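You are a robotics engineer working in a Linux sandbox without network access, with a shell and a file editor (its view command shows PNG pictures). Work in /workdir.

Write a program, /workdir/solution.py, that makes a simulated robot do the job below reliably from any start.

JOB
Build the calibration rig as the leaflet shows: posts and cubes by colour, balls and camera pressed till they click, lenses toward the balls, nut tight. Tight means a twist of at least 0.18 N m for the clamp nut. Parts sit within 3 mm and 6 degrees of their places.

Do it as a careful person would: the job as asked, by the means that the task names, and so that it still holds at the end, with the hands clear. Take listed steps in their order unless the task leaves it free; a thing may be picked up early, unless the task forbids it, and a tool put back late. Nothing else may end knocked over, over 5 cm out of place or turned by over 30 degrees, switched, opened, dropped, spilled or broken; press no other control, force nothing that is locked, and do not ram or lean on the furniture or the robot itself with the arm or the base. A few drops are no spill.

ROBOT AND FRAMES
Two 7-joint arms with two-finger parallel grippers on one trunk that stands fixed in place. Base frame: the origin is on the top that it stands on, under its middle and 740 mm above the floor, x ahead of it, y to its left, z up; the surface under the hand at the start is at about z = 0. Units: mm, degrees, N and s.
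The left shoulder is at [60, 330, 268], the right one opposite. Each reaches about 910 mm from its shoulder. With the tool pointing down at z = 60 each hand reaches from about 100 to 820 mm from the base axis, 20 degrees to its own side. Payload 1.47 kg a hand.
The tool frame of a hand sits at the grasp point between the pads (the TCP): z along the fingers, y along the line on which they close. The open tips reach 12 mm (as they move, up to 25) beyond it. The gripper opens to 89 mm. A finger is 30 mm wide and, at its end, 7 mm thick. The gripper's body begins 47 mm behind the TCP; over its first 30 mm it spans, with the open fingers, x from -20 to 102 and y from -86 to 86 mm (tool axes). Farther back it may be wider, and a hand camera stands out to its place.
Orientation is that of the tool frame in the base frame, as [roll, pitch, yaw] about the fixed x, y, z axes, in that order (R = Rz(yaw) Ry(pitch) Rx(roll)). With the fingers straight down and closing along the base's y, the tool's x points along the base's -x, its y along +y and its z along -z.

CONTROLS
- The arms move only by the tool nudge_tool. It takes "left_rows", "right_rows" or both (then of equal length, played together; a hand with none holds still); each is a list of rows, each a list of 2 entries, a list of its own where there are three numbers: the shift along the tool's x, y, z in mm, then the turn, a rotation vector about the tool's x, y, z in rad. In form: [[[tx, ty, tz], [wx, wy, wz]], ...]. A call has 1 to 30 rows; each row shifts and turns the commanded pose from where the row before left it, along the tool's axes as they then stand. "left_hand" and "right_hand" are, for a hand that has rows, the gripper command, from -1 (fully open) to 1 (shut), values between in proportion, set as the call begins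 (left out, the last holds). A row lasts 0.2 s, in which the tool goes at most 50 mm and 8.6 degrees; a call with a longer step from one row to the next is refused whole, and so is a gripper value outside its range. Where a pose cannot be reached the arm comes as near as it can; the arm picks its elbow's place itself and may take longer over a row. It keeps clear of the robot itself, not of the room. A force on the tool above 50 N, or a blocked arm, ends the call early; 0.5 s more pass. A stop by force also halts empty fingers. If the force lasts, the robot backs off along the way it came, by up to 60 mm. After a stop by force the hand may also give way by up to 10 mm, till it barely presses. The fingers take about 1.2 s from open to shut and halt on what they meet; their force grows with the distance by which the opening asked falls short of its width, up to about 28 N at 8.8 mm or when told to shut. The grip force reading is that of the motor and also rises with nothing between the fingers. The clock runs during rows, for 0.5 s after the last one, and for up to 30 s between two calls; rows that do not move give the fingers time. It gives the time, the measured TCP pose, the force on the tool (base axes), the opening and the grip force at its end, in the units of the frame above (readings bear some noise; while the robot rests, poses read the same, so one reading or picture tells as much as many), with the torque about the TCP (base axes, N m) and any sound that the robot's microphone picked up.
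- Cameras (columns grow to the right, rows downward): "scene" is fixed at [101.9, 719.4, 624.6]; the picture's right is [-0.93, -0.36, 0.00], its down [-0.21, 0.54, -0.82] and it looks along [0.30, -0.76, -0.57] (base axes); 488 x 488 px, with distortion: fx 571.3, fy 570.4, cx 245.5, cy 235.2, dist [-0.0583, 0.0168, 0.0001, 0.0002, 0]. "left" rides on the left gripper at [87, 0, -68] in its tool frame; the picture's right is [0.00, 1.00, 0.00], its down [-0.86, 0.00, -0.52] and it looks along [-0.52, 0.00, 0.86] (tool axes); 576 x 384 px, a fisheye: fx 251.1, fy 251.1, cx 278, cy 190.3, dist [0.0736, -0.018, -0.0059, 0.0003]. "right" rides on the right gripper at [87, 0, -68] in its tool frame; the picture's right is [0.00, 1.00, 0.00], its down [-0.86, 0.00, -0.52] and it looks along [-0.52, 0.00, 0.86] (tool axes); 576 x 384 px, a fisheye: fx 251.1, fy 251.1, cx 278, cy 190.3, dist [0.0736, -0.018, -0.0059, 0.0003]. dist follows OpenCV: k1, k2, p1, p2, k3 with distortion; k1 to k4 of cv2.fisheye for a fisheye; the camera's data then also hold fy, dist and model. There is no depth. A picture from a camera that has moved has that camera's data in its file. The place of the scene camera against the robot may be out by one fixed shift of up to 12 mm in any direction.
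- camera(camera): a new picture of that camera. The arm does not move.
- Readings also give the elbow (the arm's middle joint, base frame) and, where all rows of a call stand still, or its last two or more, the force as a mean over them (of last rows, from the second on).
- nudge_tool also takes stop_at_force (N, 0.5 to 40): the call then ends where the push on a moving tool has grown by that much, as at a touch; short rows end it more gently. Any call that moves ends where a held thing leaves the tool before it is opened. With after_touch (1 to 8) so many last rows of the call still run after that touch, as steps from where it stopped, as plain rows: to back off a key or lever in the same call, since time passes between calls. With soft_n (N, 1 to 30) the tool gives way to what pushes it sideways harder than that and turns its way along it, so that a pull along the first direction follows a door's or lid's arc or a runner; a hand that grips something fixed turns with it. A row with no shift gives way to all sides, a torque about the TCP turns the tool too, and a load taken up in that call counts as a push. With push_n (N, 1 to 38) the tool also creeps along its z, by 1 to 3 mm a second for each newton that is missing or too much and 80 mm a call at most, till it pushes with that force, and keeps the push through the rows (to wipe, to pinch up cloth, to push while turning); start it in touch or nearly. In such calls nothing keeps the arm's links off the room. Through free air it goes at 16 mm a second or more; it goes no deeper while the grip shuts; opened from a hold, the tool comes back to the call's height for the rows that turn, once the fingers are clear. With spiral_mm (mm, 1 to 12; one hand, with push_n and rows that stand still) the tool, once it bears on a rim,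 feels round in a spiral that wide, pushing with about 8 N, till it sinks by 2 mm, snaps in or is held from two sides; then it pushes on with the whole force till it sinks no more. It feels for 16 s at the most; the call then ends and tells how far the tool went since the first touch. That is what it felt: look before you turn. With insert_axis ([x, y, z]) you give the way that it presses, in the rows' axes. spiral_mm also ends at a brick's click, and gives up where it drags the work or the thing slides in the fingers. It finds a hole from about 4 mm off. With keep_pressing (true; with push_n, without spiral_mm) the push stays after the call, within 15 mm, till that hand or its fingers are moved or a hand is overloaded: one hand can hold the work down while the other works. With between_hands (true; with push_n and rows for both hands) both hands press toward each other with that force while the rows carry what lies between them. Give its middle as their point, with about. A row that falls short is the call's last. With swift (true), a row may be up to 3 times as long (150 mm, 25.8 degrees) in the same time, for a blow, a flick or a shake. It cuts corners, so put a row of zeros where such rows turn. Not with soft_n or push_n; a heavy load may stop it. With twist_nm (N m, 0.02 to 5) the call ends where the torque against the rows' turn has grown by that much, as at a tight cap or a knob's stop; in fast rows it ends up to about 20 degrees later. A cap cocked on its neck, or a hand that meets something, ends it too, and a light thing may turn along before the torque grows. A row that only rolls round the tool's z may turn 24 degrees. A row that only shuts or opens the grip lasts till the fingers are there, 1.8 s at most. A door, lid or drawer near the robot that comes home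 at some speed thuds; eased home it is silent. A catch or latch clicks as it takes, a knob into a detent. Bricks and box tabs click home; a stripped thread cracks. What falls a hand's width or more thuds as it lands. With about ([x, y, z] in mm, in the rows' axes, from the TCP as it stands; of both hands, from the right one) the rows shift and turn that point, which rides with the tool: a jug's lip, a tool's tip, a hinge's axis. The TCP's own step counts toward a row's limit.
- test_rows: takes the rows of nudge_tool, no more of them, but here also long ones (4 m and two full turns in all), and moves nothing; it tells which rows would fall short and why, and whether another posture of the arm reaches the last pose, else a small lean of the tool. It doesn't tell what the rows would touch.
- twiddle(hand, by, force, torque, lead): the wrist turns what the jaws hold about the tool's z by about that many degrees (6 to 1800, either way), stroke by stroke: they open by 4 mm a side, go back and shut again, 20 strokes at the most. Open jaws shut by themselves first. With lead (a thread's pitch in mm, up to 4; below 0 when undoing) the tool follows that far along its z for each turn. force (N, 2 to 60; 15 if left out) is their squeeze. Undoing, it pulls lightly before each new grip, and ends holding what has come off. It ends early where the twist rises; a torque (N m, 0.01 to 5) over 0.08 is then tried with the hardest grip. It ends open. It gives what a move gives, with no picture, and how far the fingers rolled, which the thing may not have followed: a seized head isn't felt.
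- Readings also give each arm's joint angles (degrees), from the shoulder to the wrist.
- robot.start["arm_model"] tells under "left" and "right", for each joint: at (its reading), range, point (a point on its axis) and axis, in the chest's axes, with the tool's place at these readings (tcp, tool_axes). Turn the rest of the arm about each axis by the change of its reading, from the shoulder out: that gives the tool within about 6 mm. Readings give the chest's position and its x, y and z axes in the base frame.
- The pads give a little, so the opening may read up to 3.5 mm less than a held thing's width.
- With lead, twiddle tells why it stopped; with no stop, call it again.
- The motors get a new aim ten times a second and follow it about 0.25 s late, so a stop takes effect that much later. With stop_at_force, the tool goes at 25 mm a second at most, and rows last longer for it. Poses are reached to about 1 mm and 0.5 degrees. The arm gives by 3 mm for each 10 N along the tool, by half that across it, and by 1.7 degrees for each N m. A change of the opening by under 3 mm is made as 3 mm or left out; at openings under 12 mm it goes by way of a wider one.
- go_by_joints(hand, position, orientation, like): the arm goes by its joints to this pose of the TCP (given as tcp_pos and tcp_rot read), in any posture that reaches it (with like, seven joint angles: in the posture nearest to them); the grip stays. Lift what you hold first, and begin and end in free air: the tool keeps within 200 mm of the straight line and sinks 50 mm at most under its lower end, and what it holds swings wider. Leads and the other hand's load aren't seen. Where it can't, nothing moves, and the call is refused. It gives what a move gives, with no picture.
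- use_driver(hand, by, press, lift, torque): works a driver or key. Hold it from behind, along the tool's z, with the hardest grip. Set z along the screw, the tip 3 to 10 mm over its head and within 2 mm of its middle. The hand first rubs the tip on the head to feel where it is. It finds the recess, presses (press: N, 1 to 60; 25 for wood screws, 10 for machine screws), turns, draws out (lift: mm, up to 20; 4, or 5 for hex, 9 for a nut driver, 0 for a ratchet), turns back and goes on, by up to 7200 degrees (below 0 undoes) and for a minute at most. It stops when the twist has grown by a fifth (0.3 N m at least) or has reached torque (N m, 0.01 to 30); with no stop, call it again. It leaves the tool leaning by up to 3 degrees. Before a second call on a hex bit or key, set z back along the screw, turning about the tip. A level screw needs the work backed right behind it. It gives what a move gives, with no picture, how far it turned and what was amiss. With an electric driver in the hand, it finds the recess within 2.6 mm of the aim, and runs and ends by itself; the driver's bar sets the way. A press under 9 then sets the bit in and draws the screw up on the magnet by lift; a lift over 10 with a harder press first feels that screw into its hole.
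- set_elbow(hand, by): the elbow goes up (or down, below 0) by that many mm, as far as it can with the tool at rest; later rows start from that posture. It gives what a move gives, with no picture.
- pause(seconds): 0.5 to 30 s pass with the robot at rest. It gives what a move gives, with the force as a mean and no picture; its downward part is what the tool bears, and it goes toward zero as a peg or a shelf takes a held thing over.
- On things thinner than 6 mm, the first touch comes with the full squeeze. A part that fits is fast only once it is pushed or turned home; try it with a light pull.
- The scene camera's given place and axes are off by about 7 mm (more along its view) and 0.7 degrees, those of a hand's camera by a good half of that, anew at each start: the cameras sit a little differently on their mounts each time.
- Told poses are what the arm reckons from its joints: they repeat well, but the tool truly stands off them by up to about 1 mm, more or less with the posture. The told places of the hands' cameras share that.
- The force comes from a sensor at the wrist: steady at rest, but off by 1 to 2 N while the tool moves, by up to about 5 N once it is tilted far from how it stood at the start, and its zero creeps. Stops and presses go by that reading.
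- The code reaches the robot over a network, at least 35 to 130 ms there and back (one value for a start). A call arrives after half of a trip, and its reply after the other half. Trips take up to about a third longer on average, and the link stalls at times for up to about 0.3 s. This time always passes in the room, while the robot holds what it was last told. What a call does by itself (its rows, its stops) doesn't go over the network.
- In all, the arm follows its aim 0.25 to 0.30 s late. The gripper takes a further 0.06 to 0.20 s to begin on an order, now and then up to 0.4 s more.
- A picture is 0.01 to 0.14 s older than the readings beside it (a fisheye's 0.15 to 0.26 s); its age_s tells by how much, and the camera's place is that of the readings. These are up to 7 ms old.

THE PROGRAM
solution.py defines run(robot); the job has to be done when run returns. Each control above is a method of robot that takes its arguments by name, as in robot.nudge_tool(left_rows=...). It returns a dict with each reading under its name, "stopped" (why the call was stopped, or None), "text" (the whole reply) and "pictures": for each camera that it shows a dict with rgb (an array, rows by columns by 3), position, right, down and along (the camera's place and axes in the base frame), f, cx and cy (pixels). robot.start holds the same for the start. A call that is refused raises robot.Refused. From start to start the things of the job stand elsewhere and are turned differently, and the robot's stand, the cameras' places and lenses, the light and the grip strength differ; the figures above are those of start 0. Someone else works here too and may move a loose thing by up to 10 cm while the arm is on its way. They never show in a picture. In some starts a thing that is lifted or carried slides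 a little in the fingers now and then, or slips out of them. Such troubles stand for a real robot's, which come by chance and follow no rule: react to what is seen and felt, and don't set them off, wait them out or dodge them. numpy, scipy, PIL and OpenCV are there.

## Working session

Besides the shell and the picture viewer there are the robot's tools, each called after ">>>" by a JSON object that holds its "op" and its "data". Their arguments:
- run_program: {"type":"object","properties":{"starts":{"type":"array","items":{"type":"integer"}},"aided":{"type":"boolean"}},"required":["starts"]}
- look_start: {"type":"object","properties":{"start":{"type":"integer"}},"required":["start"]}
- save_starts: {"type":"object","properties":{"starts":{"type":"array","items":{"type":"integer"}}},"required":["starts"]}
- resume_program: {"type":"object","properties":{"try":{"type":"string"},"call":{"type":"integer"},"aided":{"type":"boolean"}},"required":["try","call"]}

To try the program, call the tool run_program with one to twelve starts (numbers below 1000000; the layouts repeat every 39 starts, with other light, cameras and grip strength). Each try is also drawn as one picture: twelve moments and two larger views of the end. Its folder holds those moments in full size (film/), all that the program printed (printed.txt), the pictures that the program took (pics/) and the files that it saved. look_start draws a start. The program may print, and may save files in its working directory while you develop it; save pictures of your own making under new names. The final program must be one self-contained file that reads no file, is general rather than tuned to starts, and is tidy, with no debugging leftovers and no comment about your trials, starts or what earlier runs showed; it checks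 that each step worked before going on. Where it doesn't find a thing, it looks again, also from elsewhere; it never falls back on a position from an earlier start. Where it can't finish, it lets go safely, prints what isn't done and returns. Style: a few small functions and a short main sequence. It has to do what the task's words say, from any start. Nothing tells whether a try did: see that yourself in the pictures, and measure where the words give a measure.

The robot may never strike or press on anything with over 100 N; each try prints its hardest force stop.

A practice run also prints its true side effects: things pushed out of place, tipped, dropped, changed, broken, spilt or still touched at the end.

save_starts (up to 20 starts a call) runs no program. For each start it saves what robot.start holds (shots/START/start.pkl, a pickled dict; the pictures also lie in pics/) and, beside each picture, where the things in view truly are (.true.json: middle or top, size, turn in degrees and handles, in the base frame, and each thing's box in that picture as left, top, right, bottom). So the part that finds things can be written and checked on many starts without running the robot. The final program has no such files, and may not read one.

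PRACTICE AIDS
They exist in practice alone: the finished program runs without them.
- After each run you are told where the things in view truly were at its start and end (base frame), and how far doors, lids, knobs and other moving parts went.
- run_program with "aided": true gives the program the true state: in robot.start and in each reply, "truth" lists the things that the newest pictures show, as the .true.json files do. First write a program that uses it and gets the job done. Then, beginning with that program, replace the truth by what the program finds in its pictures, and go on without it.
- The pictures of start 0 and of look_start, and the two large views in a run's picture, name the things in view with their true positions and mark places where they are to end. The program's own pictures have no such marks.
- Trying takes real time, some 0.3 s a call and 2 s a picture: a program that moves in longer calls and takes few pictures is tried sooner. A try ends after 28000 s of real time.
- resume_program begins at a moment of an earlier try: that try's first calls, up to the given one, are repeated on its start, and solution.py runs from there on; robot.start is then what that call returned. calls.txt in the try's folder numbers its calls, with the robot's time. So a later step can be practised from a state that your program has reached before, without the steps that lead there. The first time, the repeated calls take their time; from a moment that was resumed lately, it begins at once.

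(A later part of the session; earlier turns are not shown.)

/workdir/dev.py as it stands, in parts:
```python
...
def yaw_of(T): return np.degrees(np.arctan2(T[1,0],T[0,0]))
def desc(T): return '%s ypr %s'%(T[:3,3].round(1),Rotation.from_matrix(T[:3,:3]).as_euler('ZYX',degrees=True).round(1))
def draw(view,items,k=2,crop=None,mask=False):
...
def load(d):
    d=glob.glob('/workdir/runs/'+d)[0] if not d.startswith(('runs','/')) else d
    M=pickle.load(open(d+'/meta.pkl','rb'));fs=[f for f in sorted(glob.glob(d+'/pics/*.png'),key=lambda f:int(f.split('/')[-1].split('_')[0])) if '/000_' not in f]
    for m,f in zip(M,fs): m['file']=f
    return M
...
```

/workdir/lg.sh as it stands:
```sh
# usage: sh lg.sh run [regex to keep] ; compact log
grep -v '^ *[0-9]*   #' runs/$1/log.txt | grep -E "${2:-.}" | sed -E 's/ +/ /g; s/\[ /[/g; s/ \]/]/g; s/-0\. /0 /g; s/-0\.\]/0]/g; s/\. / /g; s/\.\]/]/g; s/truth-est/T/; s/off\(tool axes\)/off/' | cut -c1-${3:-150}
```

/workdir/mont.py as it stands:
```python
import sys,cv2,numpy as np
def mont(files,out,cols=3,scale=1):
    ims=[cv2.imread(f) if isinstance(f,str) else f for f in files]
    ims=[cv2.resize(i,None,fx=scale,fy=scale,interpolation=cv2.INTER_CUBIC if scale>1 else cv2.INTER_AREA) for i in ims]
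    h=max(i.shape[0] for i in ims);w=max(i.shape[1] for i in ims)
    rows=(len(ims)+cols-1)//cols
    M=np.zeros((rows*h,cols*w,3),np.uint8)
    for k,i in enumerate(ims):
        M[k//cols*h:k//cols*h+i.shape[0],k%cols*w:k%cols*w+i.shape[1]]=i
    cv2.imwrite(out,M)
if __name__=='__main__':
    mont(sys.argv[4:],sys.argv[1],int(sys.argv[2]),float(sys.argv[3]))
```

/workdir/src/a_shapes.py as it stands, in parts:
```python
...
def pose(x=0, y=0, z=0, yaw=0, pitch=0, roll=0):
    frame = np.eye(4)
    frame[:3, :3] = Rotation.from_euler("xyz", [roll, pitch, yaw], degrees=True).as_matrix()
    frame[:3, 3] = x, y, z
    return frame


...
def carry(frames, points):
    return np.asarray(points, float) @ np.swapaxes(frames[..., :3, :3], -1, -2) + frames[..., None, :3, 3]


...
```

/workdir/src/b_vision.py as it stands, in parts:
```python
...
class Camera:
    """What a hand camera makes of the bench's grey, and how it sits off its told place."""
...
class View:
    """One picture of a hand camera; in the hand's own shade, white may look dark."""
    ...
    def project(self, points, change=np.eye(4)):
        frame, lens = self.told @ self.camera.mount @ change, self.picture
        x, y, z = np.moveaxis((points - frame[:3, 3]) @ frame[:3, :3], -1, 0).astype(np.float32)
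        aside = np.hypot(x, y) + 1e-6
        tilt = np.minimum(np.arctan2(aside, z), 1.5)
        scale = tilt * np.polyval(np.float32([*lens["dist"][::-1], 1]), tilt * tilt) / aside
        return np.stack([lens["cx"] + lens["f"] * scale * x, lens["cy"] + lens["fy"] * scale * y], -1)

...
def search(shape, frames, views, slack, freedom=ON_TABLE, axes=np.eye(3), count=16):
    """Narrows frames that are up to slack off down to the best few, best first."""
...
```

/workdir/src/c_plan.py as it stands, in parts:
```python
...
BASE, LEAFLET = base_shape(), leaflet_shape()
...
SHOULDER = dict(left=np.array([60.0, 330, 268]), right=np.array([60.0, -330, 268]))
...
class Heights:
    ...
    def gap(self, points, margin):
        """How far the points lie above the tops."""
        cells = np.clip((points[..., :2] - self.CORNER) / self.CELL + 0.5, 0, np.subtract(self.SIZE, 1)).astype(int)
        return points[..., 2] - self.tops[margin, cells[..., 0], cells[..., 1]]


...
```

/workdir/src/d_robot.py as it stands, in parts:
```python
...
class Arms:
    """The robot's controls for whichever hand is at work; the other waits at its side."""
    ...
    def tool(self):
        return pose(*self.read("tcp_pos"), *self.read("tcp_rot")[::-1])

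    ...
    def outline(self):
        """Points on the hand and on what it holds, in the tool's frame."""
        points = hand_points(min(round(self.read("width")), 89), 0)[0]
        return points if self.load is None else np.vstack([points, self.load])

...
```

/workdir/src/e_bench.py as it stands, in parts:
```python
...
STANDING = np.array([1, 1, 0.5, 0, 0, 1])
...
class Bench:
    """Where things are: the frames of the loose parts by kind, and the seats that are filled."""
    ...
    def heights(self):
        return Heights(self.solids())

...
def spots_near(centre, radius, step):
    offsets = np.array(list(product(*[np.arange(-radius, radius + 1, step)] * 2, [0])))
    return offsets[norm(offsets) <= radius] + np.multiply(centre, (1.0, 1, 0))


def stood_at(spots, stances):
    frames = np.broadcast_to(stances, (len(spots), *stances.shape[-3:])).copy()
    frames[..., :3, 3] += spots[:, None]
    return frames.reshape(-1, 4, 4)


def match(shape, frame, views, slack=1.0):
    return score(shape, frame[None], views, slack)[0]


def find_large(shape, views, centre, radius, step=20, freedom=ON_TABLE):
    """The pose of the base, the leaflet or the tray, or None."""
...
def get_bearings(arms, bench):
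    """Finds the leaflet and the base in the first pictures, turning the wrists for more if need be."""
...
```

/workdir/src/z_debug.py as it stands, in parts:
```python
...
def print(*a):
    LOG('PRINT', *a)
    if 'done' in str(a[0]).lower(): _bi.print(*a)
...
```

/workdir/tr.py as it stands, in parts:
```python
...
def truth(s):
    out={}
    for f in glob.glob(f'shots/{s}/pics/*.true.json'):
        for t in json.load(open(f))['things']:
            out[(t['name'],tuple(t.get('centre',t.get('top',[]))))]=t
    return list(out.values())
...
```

View /workdir/runs/018_start18/film.png

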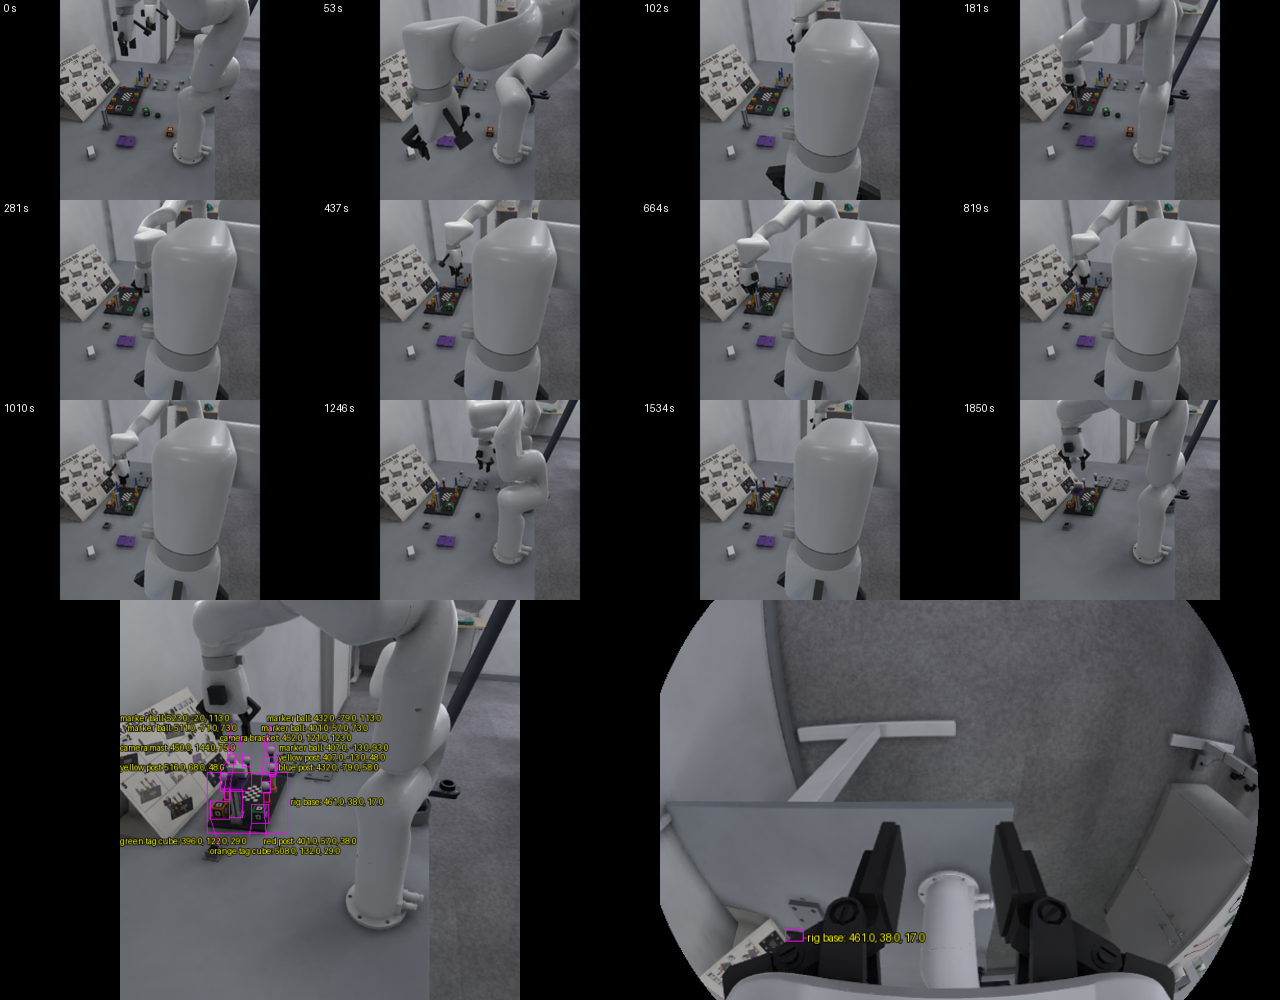

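```bash
cd /workdir; sh lg.sh 018_start18 'SEEN|GRIP|BASE|FELT|INSERT' 150 | grep -v ball | sed -n 15,62p
```

```text
 217 INSERT green cube True off [0.1 0.8 -0.5] dz 0.5 F [0.2, -0.3, 1.5]
 229 SEEN blue post [447.8 -241.5 2.2] [-6.3 0 0] 0.63 T [0.2 -0.5 0.8] yaw -90.0 tilt 0
 240 GRIP blue post foot [-1.1 0.4 -0.8] rot [-0.4 -0.1 0] 0.44->0.55 T [1 0.5 1.2] yaw -93.0 tilt 0
 240 BASE moved [-0.3 0.2] [460.1 37.5 -0.1] [-84.6 0 0] 0.51
 267 FELT blue post probes 7 [0.9 1.5] h 9.1
 269 INSERT blue post True off [-1 0.8 0.6] dz -0.6 F [-0.4, -0.2, 0.9]
 284 SEEN blue post [447.5 -189.7 2.2] [-2.7 0 0] 0.65 T [0.5 -0.3 0.8] yaw -90.0 tilt 0
 301 GRIP blue post foot [-1.1 0.6 -0.5] rot [-0.4 -0.3 0] 0.43->0.55 T [0.2 0.4 0.5] yaw -7.0 tilt 0
 301 BASE moved [0.1 0.2] [460.3 37.6 -0.1] [-84.5 0 0] 0.55
 307 FELT blue post probes 1 [0 0] h 8.6
 310 INSERT blue post True off [-0.2 0.4 0.3] dz -0.3 F [-0.2, -1.1, 1.2]
 323 SEEN yellow post [391.2 -137.2 2.2] [-3.3 0 0] 0.49 T [0.8 -0.8 0.8] yaw -90.0 tilt 0
 336 GRIP yellow post foot [-0.9 -0.1 -0.5] rot [-0.3 -0.3 0] 0.36->0.48 T [0.3 0.5 1.1] yaw -111.0 tilt 0
 344 BASE moved [0.6 0] [460.9 37.6 -0.1] [-84.6 0 0] 0.20
 349 GRIP yellow post foot [-0.5 0 -0.4] rot [0.1 -0.3 0] 0.49->0.48 T [1.1 -0.4 0.8] yaw 159.0 tilt 1
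 448 FELT yellow post probes 25 None h 13.9
 448 INSERT yellow post False off [-1.7 3 -13.9] dz 13.9 F [0.1, -0.1, 0.7]
 472 SEEN yellow post [281 16 -0.5] [-4.4 0 0] 0.70 T [0 0 0.5] yaw -116.0 tilt 0
 491 GRIP yellow post foot [-0.9 0.1 -0.6] rot [-0.2 -0.3 0] 0.35->0.54 T [0.7 0.1 0.5] yaw -121.0 tilt 0
 499 BASE moved [0 0.1] [460.9 37.7 -0.1] [-84.6 0 0] 0.18
 505 GRIP yellow post foot [-0.1 -0.3 0] rot [0 -0.1 0] 0.43->0.52 T [1 -0.1 0.5] yaw 149.0 tilt 1
 519 FELT yellow post probes 3 [1.8 0] h 8.6
 522 INSERT yellow post True off [-1.3 0.2 0.4] dz -0.4 F [0.1, -0.2, 1.3]
 539 SEEN yellow post [451.1 -138 5.4] [-2.7 0 0] 0.50 T [-3.1 0 -2.4] yaw -90.0 tilt 0
 560 GRIP yellow post foot [-0.4 -0.3 -0.3] rot [-0.1 -0.1 0] 0.34->0.38 T [-0.5 -1.8 -1.5] yaw 7.0 tilt 0
 560 BASE moved [-0.6 0.1] [460.3 37.8 -0.1] [-84.5 0 0] 0.53
 568 FELT yellow post probes 2 [-1.8 0] h 8.2
 570 INSERT yellow post True off [1.7 -0.1 -1.5] dz 1.5 F [-0.4, -0.6, 0.9]
 580 SEEN red post [391.9 -242.1 2.1] [4 0 0] 0.58 T [0.1 0.1 0.9] yaw -90.0 tilt 0
 598 GRIP red post foot [-0.8 0.4 -0.9] rot [-0.7 0.1 0] 0.39->0.54 T [0.2 0.5 0.1] yaw -88.0 tilt 0
 598 BASE moved [-0.1 0] [460.2 37.8 -0.1] [-84.6 0 0] 0.58
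 688 FELT red post probes 25 None h 13.6
 688 INSERT red post False off [-1.8 2.2 -13.6] dz 13.6 F [-0.3, -0.8, 0.8]
 717 SEEN red post [265 -0.6 -0.4] [0.8 0 0] 0.70 T [0 -0.4 0.4] yaw -48.0 tilt 0
 734 GRIP red post foot [-0.9 0.3 -0.7] rot [-1 -0.3 0] 0.27->0.38 T [-0.2 -0.3 0.3] yaw 2.0 tilt 0
 734 BASE moved [-0.2 0] [460 37.8 -0.1] [-84.6 0 0] 0.59
 808 FELT red post probes 25 None h 13.9
 808 INSERT red post False off [-1.9 3 -14] dz 13.9 F [-0.3, -0.2, 1.1]
 831 SEEN red post [264.6 0.8 -0.4] [1.3 0 0] 0.70 T [0.4 0.2 0.4] yaw 43.0 tilt 0
 849 GRIP red post foot [-0.8 0.2 -0.6] rot [-0.9 -0.2 0] 0.26->0.47 T [-0.4 -0.1 -0.2] yaw 48.0 tilt 0
 849 BASE moved [0.1 0] [460.1 37.8 -0.1] [-84.6 0 0] 0.59
 855 FELT red post probes 1 [0 0] h 9.6
 858 INSERT red post True off [0.5 0.2 -0.1] dz 0.1 F [0.5, -1.0, 1.5]
 873 SEEN red post [391 -188.8 1.7] [-9.5 0 0] 0.53 T [1 -1.2 1.3] yaw -90.0 tilt 0
 895 GRIP red post foot [-0.7 -0.7 -0.4] rot [0.2 -0.4 0] 0.47->0.49 T [1 1.3 0.5] yaw 30.0 tilt 0
 895 BASE moved [0.5 -0.4] [460.6 37.4 -0.1] [-84.4 0 0] 0.33
 910 FELT red post probes 3 [1.8 0] h 10.9
 913 INSERT red post True off [-1 -0.4 0.7] dz -0.7 F [-0.9, 1.9, 0.5]
```

```bash
cd /workdir; sh lg.sh 018_start4 'INSTALL|FELT|PRINT|CAL' 130 | head -40;  sh lg.sh 018_start4 '.' 170 | awk '/INSTALL ball 2/{f=1} f' | head -90
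```

```text
 40 CAL [291.6 72 0] [-179.6 0 0] mount [-3.7 -0.7 -6.7] [0 0 -0.2] ['0.75', '0.68', '0.73']
 84 CAL [291 71.7 0.3] [-179.7 0 0] mount [2.5 -1.9 7.6] [0.4 -0.1 -0.6] ['0.62', '0.74', '0.63']
 101 INSTALL mast 0 call 79
 143 FELT mast probes 1 [0 0] h 18.6
 148 INSTALL orange cube 0 call 116
 181 FELT orange cube probes 3 [1.8 0] h 8.2
 185 INSTALL green cube 0 call 152
 217 FELT green cube probes 1 [0 0] h 10.2
 222 INSTALL blue post 0 call 190
 254 FELT blue post probes 1 [0 0] h 8.4
 260 INSTALL blue post 1 call 227
 335 FELT blue post probes 11 [-2.7 1.5] h 10.2
 341 INSTALL yellow post 0 call 288
 463 FELT yellow post probes 25 None h 14.5
 526 FELT yellow post probes 1 [0 0] h 8.3
 533 INSTALL yellow post 1 call 411
 565 FELT yellow post probes 1 [0 0] h 9.6
 571 INSTALL red post 0 call 443
 612 FELT red post probes 2 [-1.8 0] h 8.2
 617 INSTALL red post 1 call 479
 753 FELT red post probes 25 None h 12.7
 804 FELT red post probes 3 [1.8 0] h 10.8
 809 INSTALL ball 0 call 611
 841 FELT ball probes 1 [0 0] h 0.5
 850 INSTALL ball 1 call 649
 973 FELT ball probes 1 [0 0] h 1.0
 983 INSTALL ball 2 call 738
1094 FELT ball probes 1 [0 0] h 0.9
1102 INSTALL ball 3 call 814
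1112 PRINT ball: the arm didn't get there: out of reach
1129 PRINT ball: the arm didn't get there: out of reach
1134 PRINT ball: the arm didn't get there: out of reach
1139 PRINT ball: the arm didn't get there: out of reach
1144 PRINT ball: the arm didn't get there: out of reach
1150 PRINT ball: the arm didn't get there: out of reach
1155 PRINT ball: the arm didn't get there: out of reach
1160 PRINT ball: the arm didn't get there: out of reach
1166 PRINT ball: the arm didn't get there: out of reach
1171 PRINT ball: the arm didn't get there: out of reach
1177 PRINT ball: the arm didn't get there: out of reach
 983 INSTALL ball 2 call 738
 996 FIND ball 52 ['[69 -55 11] 0.46']
 996 FIND ball 52 ['[70 -56 13] 0.49']
 996 FIND ball 52 ['[69 -56 14] 0.42']
 996 SEEN ball [89.2 -55.9 7.3] [0.4 -76.1 0] 0.42 T [-0.3 -0.9 -1.1] yaw -90.0 tilt 77
 998 PLAN ball left VIA [179.5 -60 7.5] [97.4 29.2 -75.1] cost 10.6 w 33.2 tilts 11 11 hold [8 4.5 17.5]
1048 FIND ball 52 ['[161 -58 12] 0.59']
1048 FIND ball 52 ['[161 -58 13] 0.58']
1048 FIND ball 52 ['[161 -59 14] 0.50']
1048 SEEN ball [180.6 -58.4 7.2] [-0.5 -75.9 0] 0.56 T [-0.8 -0.8 -1] yaw -91.0 tilt 77
1049 PLAN ball left seated cost 5.5 w 24.1 tilts 16 60 hold [0 0 18.9]
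1070 GRIP ball foot [0.3 -0.3 -0.3] rot [0 -0.4 -0.2] 0.59->0.59 T [-0.1 1.2 0.3] yaw -180.0 tilt 1
1079 BASE moved [0.5 0.2] [291.8 72 0] [-179.6 0 0] 0.18
1079 AIM [0 0.2 0] [0 0 0]
1087 GRIP ball foot [0.1 0.2 -0.5] rot [0 -0.4 0] 0.59->0.60 T [0.4 1.3 0.3] yaw -180.0 tilt 2
1087 AIM [0 0.3 0] [0 0 0]
1094 FELT ball probes 1 [0 0] h 0.9
1098 INSERT ball True off [1.1 -0.8 0.8] dz -1.3 F [0.7, 0.6, 7.6]
1102 SEATED ball True [-0.2 -0.5 -1] 0.2 deg 0.65 T [-1.3 -0.2 -1] yaw 180.0 tilt 0
1102 INSTALL ball 3 call 814
1112 PRINT ball: the arm didn't get there: out of reach
1129 PRINT ball: the arm didn't get there: out of reach
1134 PRINT ball: the arm didn't get there: out of reach
1139 PRINT ball: the arm didn't get there: out of reach
1144 PRINT ball: the arm didn't get there: out of reach
1150 PRINT ball: the arm didn't get there: out of reach
1155 PRINT ball: the arm didn't get there: out of reach
1160 PRINT ball: the arm didn't get there: out of reach
1166 PRINT ball: the arm didn't get there: out of reach
1171 PRINT ball: the arm didn't get there: out of reach
1177 PRINT ball: the arm didn't get there: out of reach
1183 PRINT ball: the arm didn't get there: out of reach
1183 PRINT Not done (the ball didn't go in): ball, bracket, nut, camera
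```

```bash
cd /workdir; awk '/INSTALL ball 3/{f=1} f' runs/018_start4/log.txt | head -14 | sed -E 's/ +/ /g' | cut -c1-330; echo; sh lg.sh 018_start8 'INSTALL|FELT|PRINT|CAL' 130 | head -24;  sh lg.sh 018_start8 'SEEN|PLAN|FELT|PRINT|INSTALL|FIND ball [0-9]{3}' 170 | awk '/INSTALL ball 0/{f=1} f' | head -70
```

```text
1102 INSTALL ball 3 call 814
1104 #815 move<travel<look_at<inspect l t1401 [324.6, -79.9, 157.5] [-163.0, 22.7, -37.9] F [0.0, 0.1, 0.3] w 40.0 J [54, 30, 9, 87, -11, 91, 24] 
1106 #816 move<travel<look_at<inspect l t1404 [321.2, -168.2, 165.6] [-179.9, 16.0, 14.9] F [-0.2, 0.2, 0.3] w 40.0 J [51, 25, 6, 95, 14, 66, 66] 
1107 #818 PIC 99 look_at<inspect<move_part
1109 #819 move<travel<look_at<inspect l t1409 [275.4, -163.7, 165.5] [173.4, -1.1, -59.6] F [0.0, 0.0, 0.2] w 40.0 J [48, 16, 17, 109, 2, 54, 4] 
1112 #820 move<travel<look_at<inspect l t1412 [235.6, -158.3, 165.5] [-172.2, -0.4, -136.5] F [0.2, 0.1, 0.4] w 40.0 J [46, 9, 26, 120, -10, 45, -58] 
1112 #822 move<travel<look_at<inspect l t1413 [235.7, -158.2, 165.5] [-172.2, -0.4, -136.4] F [0.0, 0.2, 0.3] w 40.0 J [46, 9, 26, 120, -10, 45, -58] left hand out of reach, approached as far as the arm can: row 1 (row 1: the arm would meet the other arm; short by 4.0 mm and 7.0 degrees)
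1112 PRINT ball: the arm didn't get there: out of reach
1115 #823 move<travel<look_at<inspect l t1418 [276.8, -164.2, 165.6] [173.5, -0.9, -58.6] F [-0.2, 0.1, 0.1] w 40.0 J [47, 16, 18, 108, 2, 54, 5] 
1117 #824 move<travel<look_at<inspect l t1421 [321.2, -167.1, 165.2] [-179.8, 16.1, 15.2] F [-0.3, 0.1, 0.3] w 40.0 J [51, 25, 6, 95, 14, 66, 66] 
1118 #826 PIC 100 look_at<inspect<move_part
1121 #827 move<travel<look_at<inspect l t1426 [275.9, -163.1, 165.6] [173.4, -1.2, -59.4] F [0.1, 0.3, 0.3] w 40.0 J [48, 16, 17, 109, 2, 54, 4] 
1122 #828 move<travel<look_at<inspect l t1429 [235.0, -156.9, 165.1] [-172.4, 0.4, -138.8] F [0.2, 0.0, 0.3] w 40.0 J [45, 9, 27, 119, -11, 46, -60] 
1123 #829 raise_elbow<travel<look_at<inspect l t1431 [234.8, -157.3, 165.4] [-172.4, 0.4, -138.7] F [-0.2, 0.1, 0.3] w 40.0 J [68, 8, 3, 120, -5, 45, -64] 

 43 CAL [357.7 227.1 0] [-97.2 0 0] mount [-5.4 -3.7 -6.3] [-0.3 -0.1 -0.6] ['0.73', '0.75', '0.74']
 88 CAL [358.2 227.1 0.1] [-97.4 0 0] mount [-1.1 -2 -6.5] [-0.5 0.1 -0.2] ['0.78', '0.70', '0.80']
 107 INSTALL mast 0 call 87
 151 FELT mast probes 3 [1.8 0] h 18.2
 156 INSTALL orange cube 0 call 127
 185 FELT orange cube probes 1 [0 0] h 10.5
 189 INSTALL green cube 0 call 162
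 298 FELT green cube probes 25 None h 13.2
 353 FELT green cube probes 1 [0 0] h 8.7
 359 INSTALL blue post 0 call 277
 396 FELT blue post probes 1 [0 0] h 10.8
 406 INSTALL blue post 1 call 308
 439 FELT blue post probes 1 [0 0] h 10.9
 469 INSTALL yellow post 0 call 341
 503 FELT yellow post probes 1 [0 0] h 10.5
 520 INSTALL yellow post 1 call 376
 635 FELT yellow post probes 25 None h 12.9
 689 FELT yellow post probes 1 [0 0] h 10.7
 697 INSTALL red post 0 call 489
 732 FELT red post probes 1 [0 0] h 8.6
 738 INSTALL red post 1 call 522
 786 FELT red post probes 4 [-0.9 -1.5] h 9.1
 801 INSTALL ball 0 call 567
 848 FELT ball probes 4 [-0.9 -1.5] h 1.7
 801 INSTALL ball 0 call 567
 814 SEEN ball [188.9 -143.8 7.9] [161.4 -75.8 0] 0.38 
 814 PLAN ball right seated cost 4.4 w 24.1 tilts 36 40 hold [8 0 17.9]
 848 FELT ball probes 4 [-0.9 -1.5] h 1.7
 865 INSTALL ball 1 call 621
 879 SEEN ball [278 -40.3 2.8] [-0.2 0 0] 0.57 T [0 0.2 0.2] yaw -90.0 tilt 0
 879 PLAN ball right seated cost 0.6 w 24.1 tilts 0 0 hold [0 0 11.9]
 905 FELT ball probes 1 [0 0] h 0.8
 917 INSTALL ball 2 call 660
 930 PRINT ball: the arm didn't get there: out of reach
 959 SEEN ball [233.2 142.3 7.3] [-47.5 -77.1 0] 0.55 T [-0.3 1 -0.7] yaw -139.0 tilt 77
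 962 PLAN ball left VIA [310 -190.5 7.5] [172.6 -29.2 -75.1] cost 8.1 w 33.2 tilts 1 1 hold [0 4.5 15.5]
 978 PRINT ball: it slipped out of the fingers
 994 FIND ball 8560 ['[154 81 12] 0.55', '[213 -44 20] 0.35', '[405 15 18] 0.22', '[350 169 13] 0.20', '[362 230 8] 0.20']
1025 PRINT ball: the arm has no free way
1048 PRINT ball: the arm has no free way
1077 SEEN ball [136.3 82.7 6] [-179.4 -72.5 0] 0.43 T [1.2 0.1 -0.7] yaw 131.0 tilt 76
1078 PLAN ball left seated cost 5.0 w 24.1 tilts 33 40 hold [-8 0 17.9]
1121 FELT ball probes 7 [0.9 1.5] h 1.1
1138 INSTALL ball 3 call 802
1149 SEEN ball [147.5 186.5 7.1] [-13.9 -77 0] 0.36 T [-1.2 -1.3 -0.5] yaw -102.0 tilt 77
1153 PLAN ball left VIA [160 64.5 7.5] [180 0 -77] cost 9.9 w 33.2 tilts 29 2 hold [8 4.5 17.5]
1192 SEEN ball [159.5 64.9 7.5] [90.5 -76.8 0] 0.48 T [-0.7 -0.9 -1.1] yaw 10.0 tilt 76
1192 PLAN ball left seated cost 5.2 w 24.1 tilts 37 40 hold [8 0 17.9]
1220 FELT ball probes 1 [0 0] h 1.5
1228 INSTALL ball 4 call 868
1247 SEEN ball [103.1 -158.2 7.4] [-162 -76.3 0] 0.41 T [0.9 -0.5 -1.1] yaw 107.0 tilt 77
1248 PLAN ball right seated cost 4.8 w 24.1 tilts 26 50 hold [8 0 17.9]
1275 FELT ball probes 1 [0 0] h 0.6
1287 INSTALL ball 5 call 912
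1306 PRINT ball: the arm has no free way
1310 PRINT ball: the arm has no free way
1316 PRINT ball: the arm has no free way
1321 PRINT ball: the arm has no free way
1326 PRINT ball: the arm has no free way
1331 PRINT ball: the arm has no free way
1336 PRINT ball: the arm has no free way
1341 PRINT ball: the arm has no free way
1346 PRINT ball: the arm has no free way
1351 PRINT ball: the arm has no free way
1357 PRINT ball: the arm has no free way
1362 PRINT ball: the arm has no free way
1362 PRINT Not done (the ball didn't go in): ball, bracket, nut, camera
```

```bash
cd /workdir; cat dev.py g1.py ed.py; cat tr.py
```

```text
import glob,pickle,time,sys
for f in sorted(glob.glob('/workdir/src/[a-y]_*.py')): exec(compile(open(f).read(),f,'exec'))
from mont import mont
np.set_printoptions(precision=2,suppress=True,linewidth=160)
def yaw_of(T): return np.degrees(np.arctan2(T[1,0],T[0,0]))
def desc(T): return '%s ypr %s'%(T[:3,3].round(1),Rotation.from_matrix(T[:3,:3]).as_euler('ZYX',degrees=True).round(1))
def draw(view,items,k=2,crop=None,mask=False):
    im=np.clip(view.picture['rgb']/view.camera.grey*130,0,255)[...,::-1]
    im=(255*(im/255)**.75).astype(np.uint8)
    if mask: im[view.open==0]=im[view.open==0]//2+np.uint8([0,0,70])
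    im=cv2.resize(im,None,fx=k,fy=k,interpolation=cv2.INTER_CUBIC)
    for shape,T in items:
        s=shape.visible(carry(np.linalg.inv(T),[view.eye()])[0])[0];s=s[shape.colour[s]<0]
        for u,v in view.project(carry(T,shape.points[s])): cv2.circle(im,(int((u+.5)*k),int((v+.5)*k)),1 if k>1.5 else 0,(0,255,0),-1)
    if crop is not None:
        P,r=crop;u,v=(view.project(np.array(P,float))*k);im=cv2.getRectSubPix(im,(int(2*r*k),)*2,(float(u),float(v)))
    return im
class Cam: pass
def load(d):
    d=glob.glob('/workdir/runs/'+d)[0] if not d.startswith(('runs','/')) else d
    M=pickle.load(open(d+'/meta.pkl','rb'));fs=[f for f in sorted(glob.glob(d+'/pics/*.png'),key=lambda f:int(f.split('/')[-1].split('_')[0])) if '/000_' not in f]
    for m,f in zip(M,fs): m['file']=f
    return M
def mkview(m,cam=None,shaded=False):
    if cam is None: cam=Cam();cam.grey=m['grey'];cam.mount=m['mount']
    v=View(dict(m['pic'],rgb=cv2.imread(m['file'])[...,::-1].copy()),cam,m["width"],shaded);v.m=m;return v
from dev import *
import warnings; warnings.simplefilter('ignore')
K={k.name:k for k in ORDER}
def events(run,what,kind=None):
    M=load(run);d=glob.glob('/workdir/runs/'+run)[0]
    return [(e,M[e['pic']]) for e in pickle.load(open(d+'/ev.pkl','rb')) if e['what']==what and (kind is None or kind in e['kind'])]
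if __name__=='__main__':
    ims=[]
    for run,sel in (('015_start3',(0,1,2,3,7,8)),('015_start0',(0,4,5,9,18,20))):
        E=events(run,'grip','ball')
        for i in sel:
            e,m=E[i];v=mkview(m);sh=K['ball'].shape
            im=draw(v,[(sh,e['before'])],2.5,(sh.centre(e['before']),62));cv2.putText(im,'%d'%e['pic'],(3,14),0,.5,(0,255,255));ims.append(im)
    cv2.imwrite('tmp/a.png',np.vstack([np.hstack(ims[i:i+4]) for i in range(0,12,4)]))
def mkbench(st):
    b=Bench();b.base,b.leaflet,b.fixtures=st['base'],st['leaflet'],[Solid(c) for c in st['fix']]
    b.loose={K[k]:list(v) for k,v in st['loose'].items()};b.built=[(K[k],i) for k,i in st['built']];return b
def sub(f,*pairs):
    f='/workdir/src/'+f;s=open(f).read()
    for a,b in zip(pairs[::2],pairs[1::2]):
        assert s.count(a)==1,(s.count(a),a)
        s=s.replace(a,b)
    open(f,'w').write(s)
def between(f,a,b,new):
    f='/workdir/src/'+f;s=open(f).read();i=s.index(a);j=s.index(b,i+1) if b else len(s)
    open(f,'w').write(s[:i]+new+s[j:])
import json,glob
def truth(s):
    out={}
    for f in glob.glob(f'shots/{s}/pics/*.true.json'):
        for t in json.load(open(f))['things']:
            out[(t['name'],tuple(t.get('centre',t.get('top',[]))))]=t
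    return list(out.values())
if __name__=='__main__':
    import collections
    by=collections.defaultdict(list)
    for s in range(40):
        for t in truth(s): by[t['name']].append((s,t))
    for n,l in by.items():
        print(n,len(l),l[0][1]['size'],set(k for _,t in l for k in t))
        if 'post' in n and n!='red post': continue
        print('  ','; '.join(f"{s}:{[int(v) for v in t['centre']]} {t['yaw']:.0f} {t['tilt']}".replace(', ',',') for s,t in l))
```

```bash
cd /workdir; cat > h1.py <<'E'
from g1 import *
from tr import truth
class R: 
    class Refused(Exception): pass
out={}
for s in range(int(sys.argv[1]),39,2):
    r=R();r.start=pickle.load(open(f'shots/{s}/start.pkl','rb'))
    a=Arms(r);b=Bench()
    try: get_bearings(a,b)
    except Exception as e: print(s,'needs more',b.base is None,b.leaflet is None);continue
    H=b.heights();t=[t for t in truth(s) if t['name']=='rig base'][0]
    g=[]
    for h in SHOULDER:
        a.hand=h;P=carry(a.tool(),a.outline());g+=[h,a.tool()[:3,3].astype(int),[int(H.gap(P,m).min()) for m in (0,2,4)]]
    print(s,'base',(b.base[:2,3]-t['centre'][:2]).round(),'leaf',b.leaflet[:3,3].round(),round(yaw_of(b.leaflet)),*g,flush=True)
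E
export OMP_NUM_THREADS=1; (python h1.py 0 > tmp/h0.txt &  python h1.py 1 > tmp/h1.txt; wait); sort -n tmp/h0.txt tmp/h1.txt | sed -E 's/ +/ /g; s/\[ /[/g'
```

```text
0 base [-2. -2.] leaf [559. 60. 3.] -2 left [387 55 295] [152, 141, 131] right [439 -466 263] [120, 109, 99]
1 base [3. 5.] leaf [548. 106. -3.] 2 left [383 77 286] [143, 132, 122] right [548 -353 267] [124, 113, 103]
2 base [-3. -3.] leaf [518. 112. 2.] 2 left [431 167 306] [163, 152, 142] right [364 -142 308] [165, 154, 144]
3 base [-7. 2.] leaf [212. 4. -3.] 55 left [527 13 295] [-613, -624, -634] right [389 -365 316] [173, 162, 152]
4 base [4. 4.] leaf [482. 65. -6.] 1 left [376 107 321] [178, 167, 157] right [392 -245 335] [191, 180, 170]
5 base [4. 6.] leaf [539. 160. -3.] -6 left [388 46 310] [167, 156, 146] right [360 -291 336] [193, 182, 172]
6 base [-3. 1.] leaf [562. -51. 2.] -2 left [462 -10 287] [144, 133, 123] right [361 -289 323] [179, 168, 158]
7 base [-5. 1.] leaf [520. -105. 7.] 0 left [462 -16 282] [139, 128, 118] right [360 -529 333] [190, 179, 169]
8 base [2. 7.] leaf [497. 227. -5.] -2 left [402 514 348] [205, 194, 184] right [390 34 298] [155, 144, 134]
9 base [4. -3.] leaf [589. 14. -1.] 0 left [383 83 327] [184, 173, 163] right [483 -401 292] [149, 138, 128]
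10 base [6. -0.] leaf [580. 203. -5.] -3 left [347 180 348] [205, 194, 184] right [369 -130 314] [171, 160, 150]
11 base [-3. 5.] leaf [951. 11. 4.] -1 left [460 -47 250] [107, 96, 86] right [452 -454 242] [99, 88, 78]
12 base [5. 3.] leaf [174. 11. 5.] 65 left [457 65 263] [-654, -665, -675] right [371 -277 321] [178, 167, 157]
13 base [4. 3.] leaf [556. 104. -6.] -7 left [381 86 305] [162, 151, 141] right [386 -255 342] [198, 187, 177]
14 base [4. -4.] leaf [460. 105. -6.] -3 left [352 171 327] [184, 173, 163] right [402 -227 273] [130, 119, 109]
15 base [10. -3.] leaf [526. 61. -6.] 3 left [461 35 346] [203, 192, 182] right [352 -299 325] [182, 171, 161]
16 base [-1. -5.] leaf [561. 99. -6.] 1 left [382 80 314] [171, 160, 150] right [384 -257 298] [154, 143, 133]
17 base [-2. 3.] leaf [509. 35. 1.] 47 left [462 6 297] [154, 143, 133] right [323 -471 253] [110, 99, 89]
18 base [6. -6.] leaf [592. 51. -6.] -2 left [377 105 342] [199, 188, 178] right [379 -264 337] [193, 182, 172]
19 base [5. 1.] leaf [522. 137. -8.] -2 left [356 162 332] [189, 178, 168] right [354 -166 340] [197, 186, 176]
20 base [-1. -2.] leaf [553. 22. -5.] 3 left [447 118 278] [135, 124, 114] right [394 -242 300] [157, 146, 136]
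21 base [7. 2.] leaf [166. 29. -1.] 59 left [459 57 264] [-647, -658, -668] right [464 -343 247] [104, 93, 83]
22 base [3. 3.] leaf [511. -79. 3.] -11 left [388 -54 300] [157, 146, 136] right [389 -537 348] [205, 194, 184]
23 base [2. 3.] leaf [539. 48. 5.] -3 left [387 -57 318] [175, 164, 154] right [457 -460 343] [199, 188, 178]
24 base [-2. -4.] leaf [503. -237. -1.] -6 left [389 -43 321] [178, 167, 157] right [378 -527 349] [206, 195, 185]
25 base [3. -2.] leaf [563. 143. -3.] -3 left [397 236 269] [126, 115, 105] right [389 -43 296] [153, 142, 132]
26 base [-2. -3.] leaf [511. 83. 3.] 0 left [463 -12 283] [140, 129, 119] right [422 -491 287] [144, 133, 123]
27 base [4. -1.] leaf [591. 44. -4.] 1 left [443 132 250] [107, 96, 86] right [540 -364 277] [134, 123, 113]
28 base [4. -1.] leaf [538. 91. 1.] 0 left [443 129 287] [144, 133, 123] right [392 -243 318] [175, 164, 154]
29 base [2. 6.] leaf [202. 110. -3.] 92 left [472 266 292] [-617, -628, -638] right [665 -330 216] [73, 62, 52]
30 base [-1. 1.] leaf [514. 44. -0.] -2 left [442 136 261] [118, 107, 97] right [380 -264 313] [170, 159, 149]
31 base [3. -2.] leaf [550. -55. 5.] 1 left [461 -19 344] [201, 190, 180] right [435 -398 259] [116, 105, 95]
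32 base [7. 3.] leaf [573. -13. -6.] -5 left [382 80 336] [192, 181, 171] right [367 -281 310] [166, 155, 145]
33 base [8. -1.] leaf [439. 58. -2.] -7 left [381 262 301] [158, 147, 137] right [378 -102 297] [154, 143, 133]
34 base [-3. 0.] leaf [551. 179. 7.] -4 left [373 117 343] [200, 189, 179] right [411 -211 290] [147, 136, 126]
35 base [-3. -5.] leaf [488. -111. 2.] 7 left [388 -52 306] [162, 151, 141] right [396 -504 296] [153, 142, 132]
36 base [7. -0.] leaf [162. 45. -0.] 51 left [460 44 249] [-663, -674, -684] right [491 -387 259] [116, 105, 95]
37 base [-6. -5.] leaf [559. -79. 6.] 1 left [452 97 271] [128, 117, 107] right [381 -261 301] [158, 147, 137]
38 base [2. 5.] leaf [586. -43. -1.] 0 left [462 -4 296] [153, 142, 132] right [421 -483 282] [139, 128, 118]
```

```bash
cd /workdir; python - <<'E'
import cv2,numpy as np,glob
rows=[]
for s in (3,11,29,36):
    r=[cv2.imread(glob.glob(f'shots/{s}/pics/*{c}.png')[0]) for c in ('left','right','scene')]
    rows.append(np.hstack([cv2.resize(i,(int(i.shape[1]*270/i.shape[0]),270),interpolation=cv2.INTER_AREA) for i in r]))
cv2.imwrite('tmp/a.png',np.vstack(rows))
E
```

```text
(no output)
```

View /workdir/tmp/a.png

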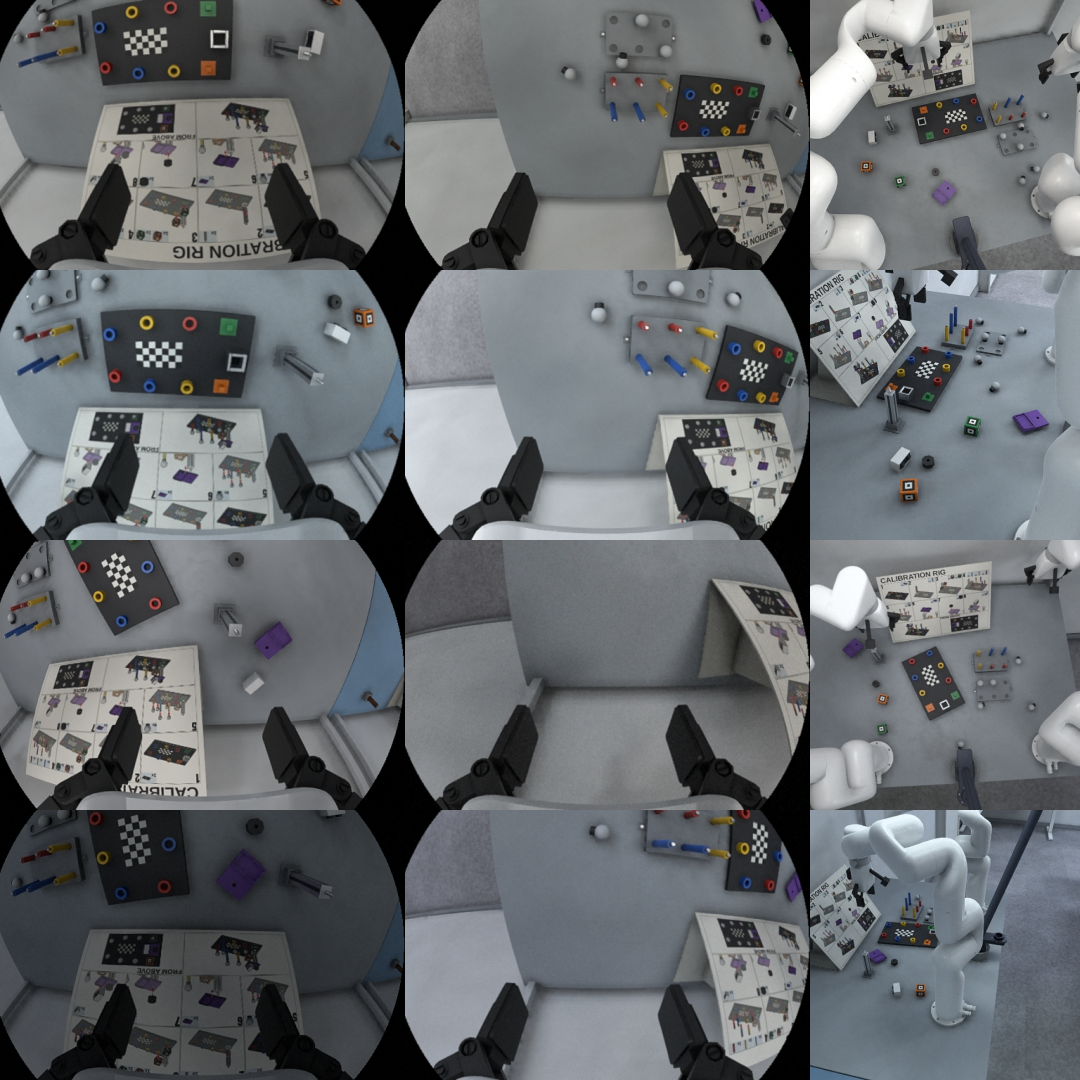

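```bash
cd /workdir; cat > h2.py <<'E'
from g1 import *
ims=[]
for s,T in ((3,pose(563,-45)),(11,pose(545,-50)),(29,pose(560,90)),(36,pose(570,30))):
    st=pickle.load(open(f'shots/{s}/start.pkl','rb'));p=st['pictures']['left'];v=View(p,Camera(p),89)
    f=find_large(LEAFLET,[v],(550,0,0),400,freedom=STANDING)
    g=search(LEAFLET,stood_at(spots_near(T[:3,3],60,5),np.array([pose(yaw=y) for y in range(-10,11,2)])),[v],3,STANDING)[0]
    print(s,f is not None and desc(f),f is not None and [round(match(LEAFLET,f,[v],k),2) for k in (10,2,1)],desc(g),[round(match(LEAFLET,g,[v],k),2) for k in (10,2,1)])
    ims.append(draw(v,[(LEAFLET,g)]+[(LEAFLET,f)]*(f is not None),1,mask=True))
    if s==3:
        F=g@pose(z=5,yaw=-90,roll=60);X,Y=np.meshgrid(np.arange(-230,230,.5),np.arange(330,-20,-.5));uv=v.project(carry(F,np.stack([X,Y,0*X],-1).reshape(-1,3))).reshape(*X.shape,2)
        cv2.imwrite('tmp/b.png',cv2.remap(p['rgb'][...,::-1].copy(),uv[...,0],uv[...,1],cv2.INTER_CUBIC))
cv2.imwrite('tmp/a.png',np.vstack([np.hstack(ims[:2]),np.hstack(ims[2:])]))
E
OMP_NUM_THREADS=1 python h2.py
```

```text
3 [211.6   3.7  -3.5] ypr [54.6  0.   0. ] [np.float64(0.5), np.float64(-0.19), np.float64(-0.19)] [571.4  10.9   0.9] ypr [2.6 0.  0. ] [np.float64(0.35), np.float64(0.45), np.float64(0.4)]
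11 [950.7  11.4   3.6] ypr [-1.2  0.   0. ] [np.float64(0.24), np.float64(0.27), np.float64(0.27)] [ 573.8 -104.7    1. ] ypr [-1.  0.  0.] [np.float64(0.35), np.float64(0.27), np.float64(0.27)]
29 [202.1 110.4  -2.7] ypr [91.7  0.   0. ] [np.float64(0.58), np.float64(-0.33), np.float64(-0.33)] [550.2  62.7   0.2] ypr [6. 0. 0.] [np.float64(0.35), np.float64(0.51), np.float64(0.51)]
36 [162.5  45.5  -0.3] ypr [50.8  0.   0. ] [np.float64(0.25), np.float64(0.81), np.float64(0.96)] [529.6  21.2  -1. ] ypr [-0.5  0.   0. ] [np.float64(0.37), np.float64(0.45), np.float64(0.44)]
```

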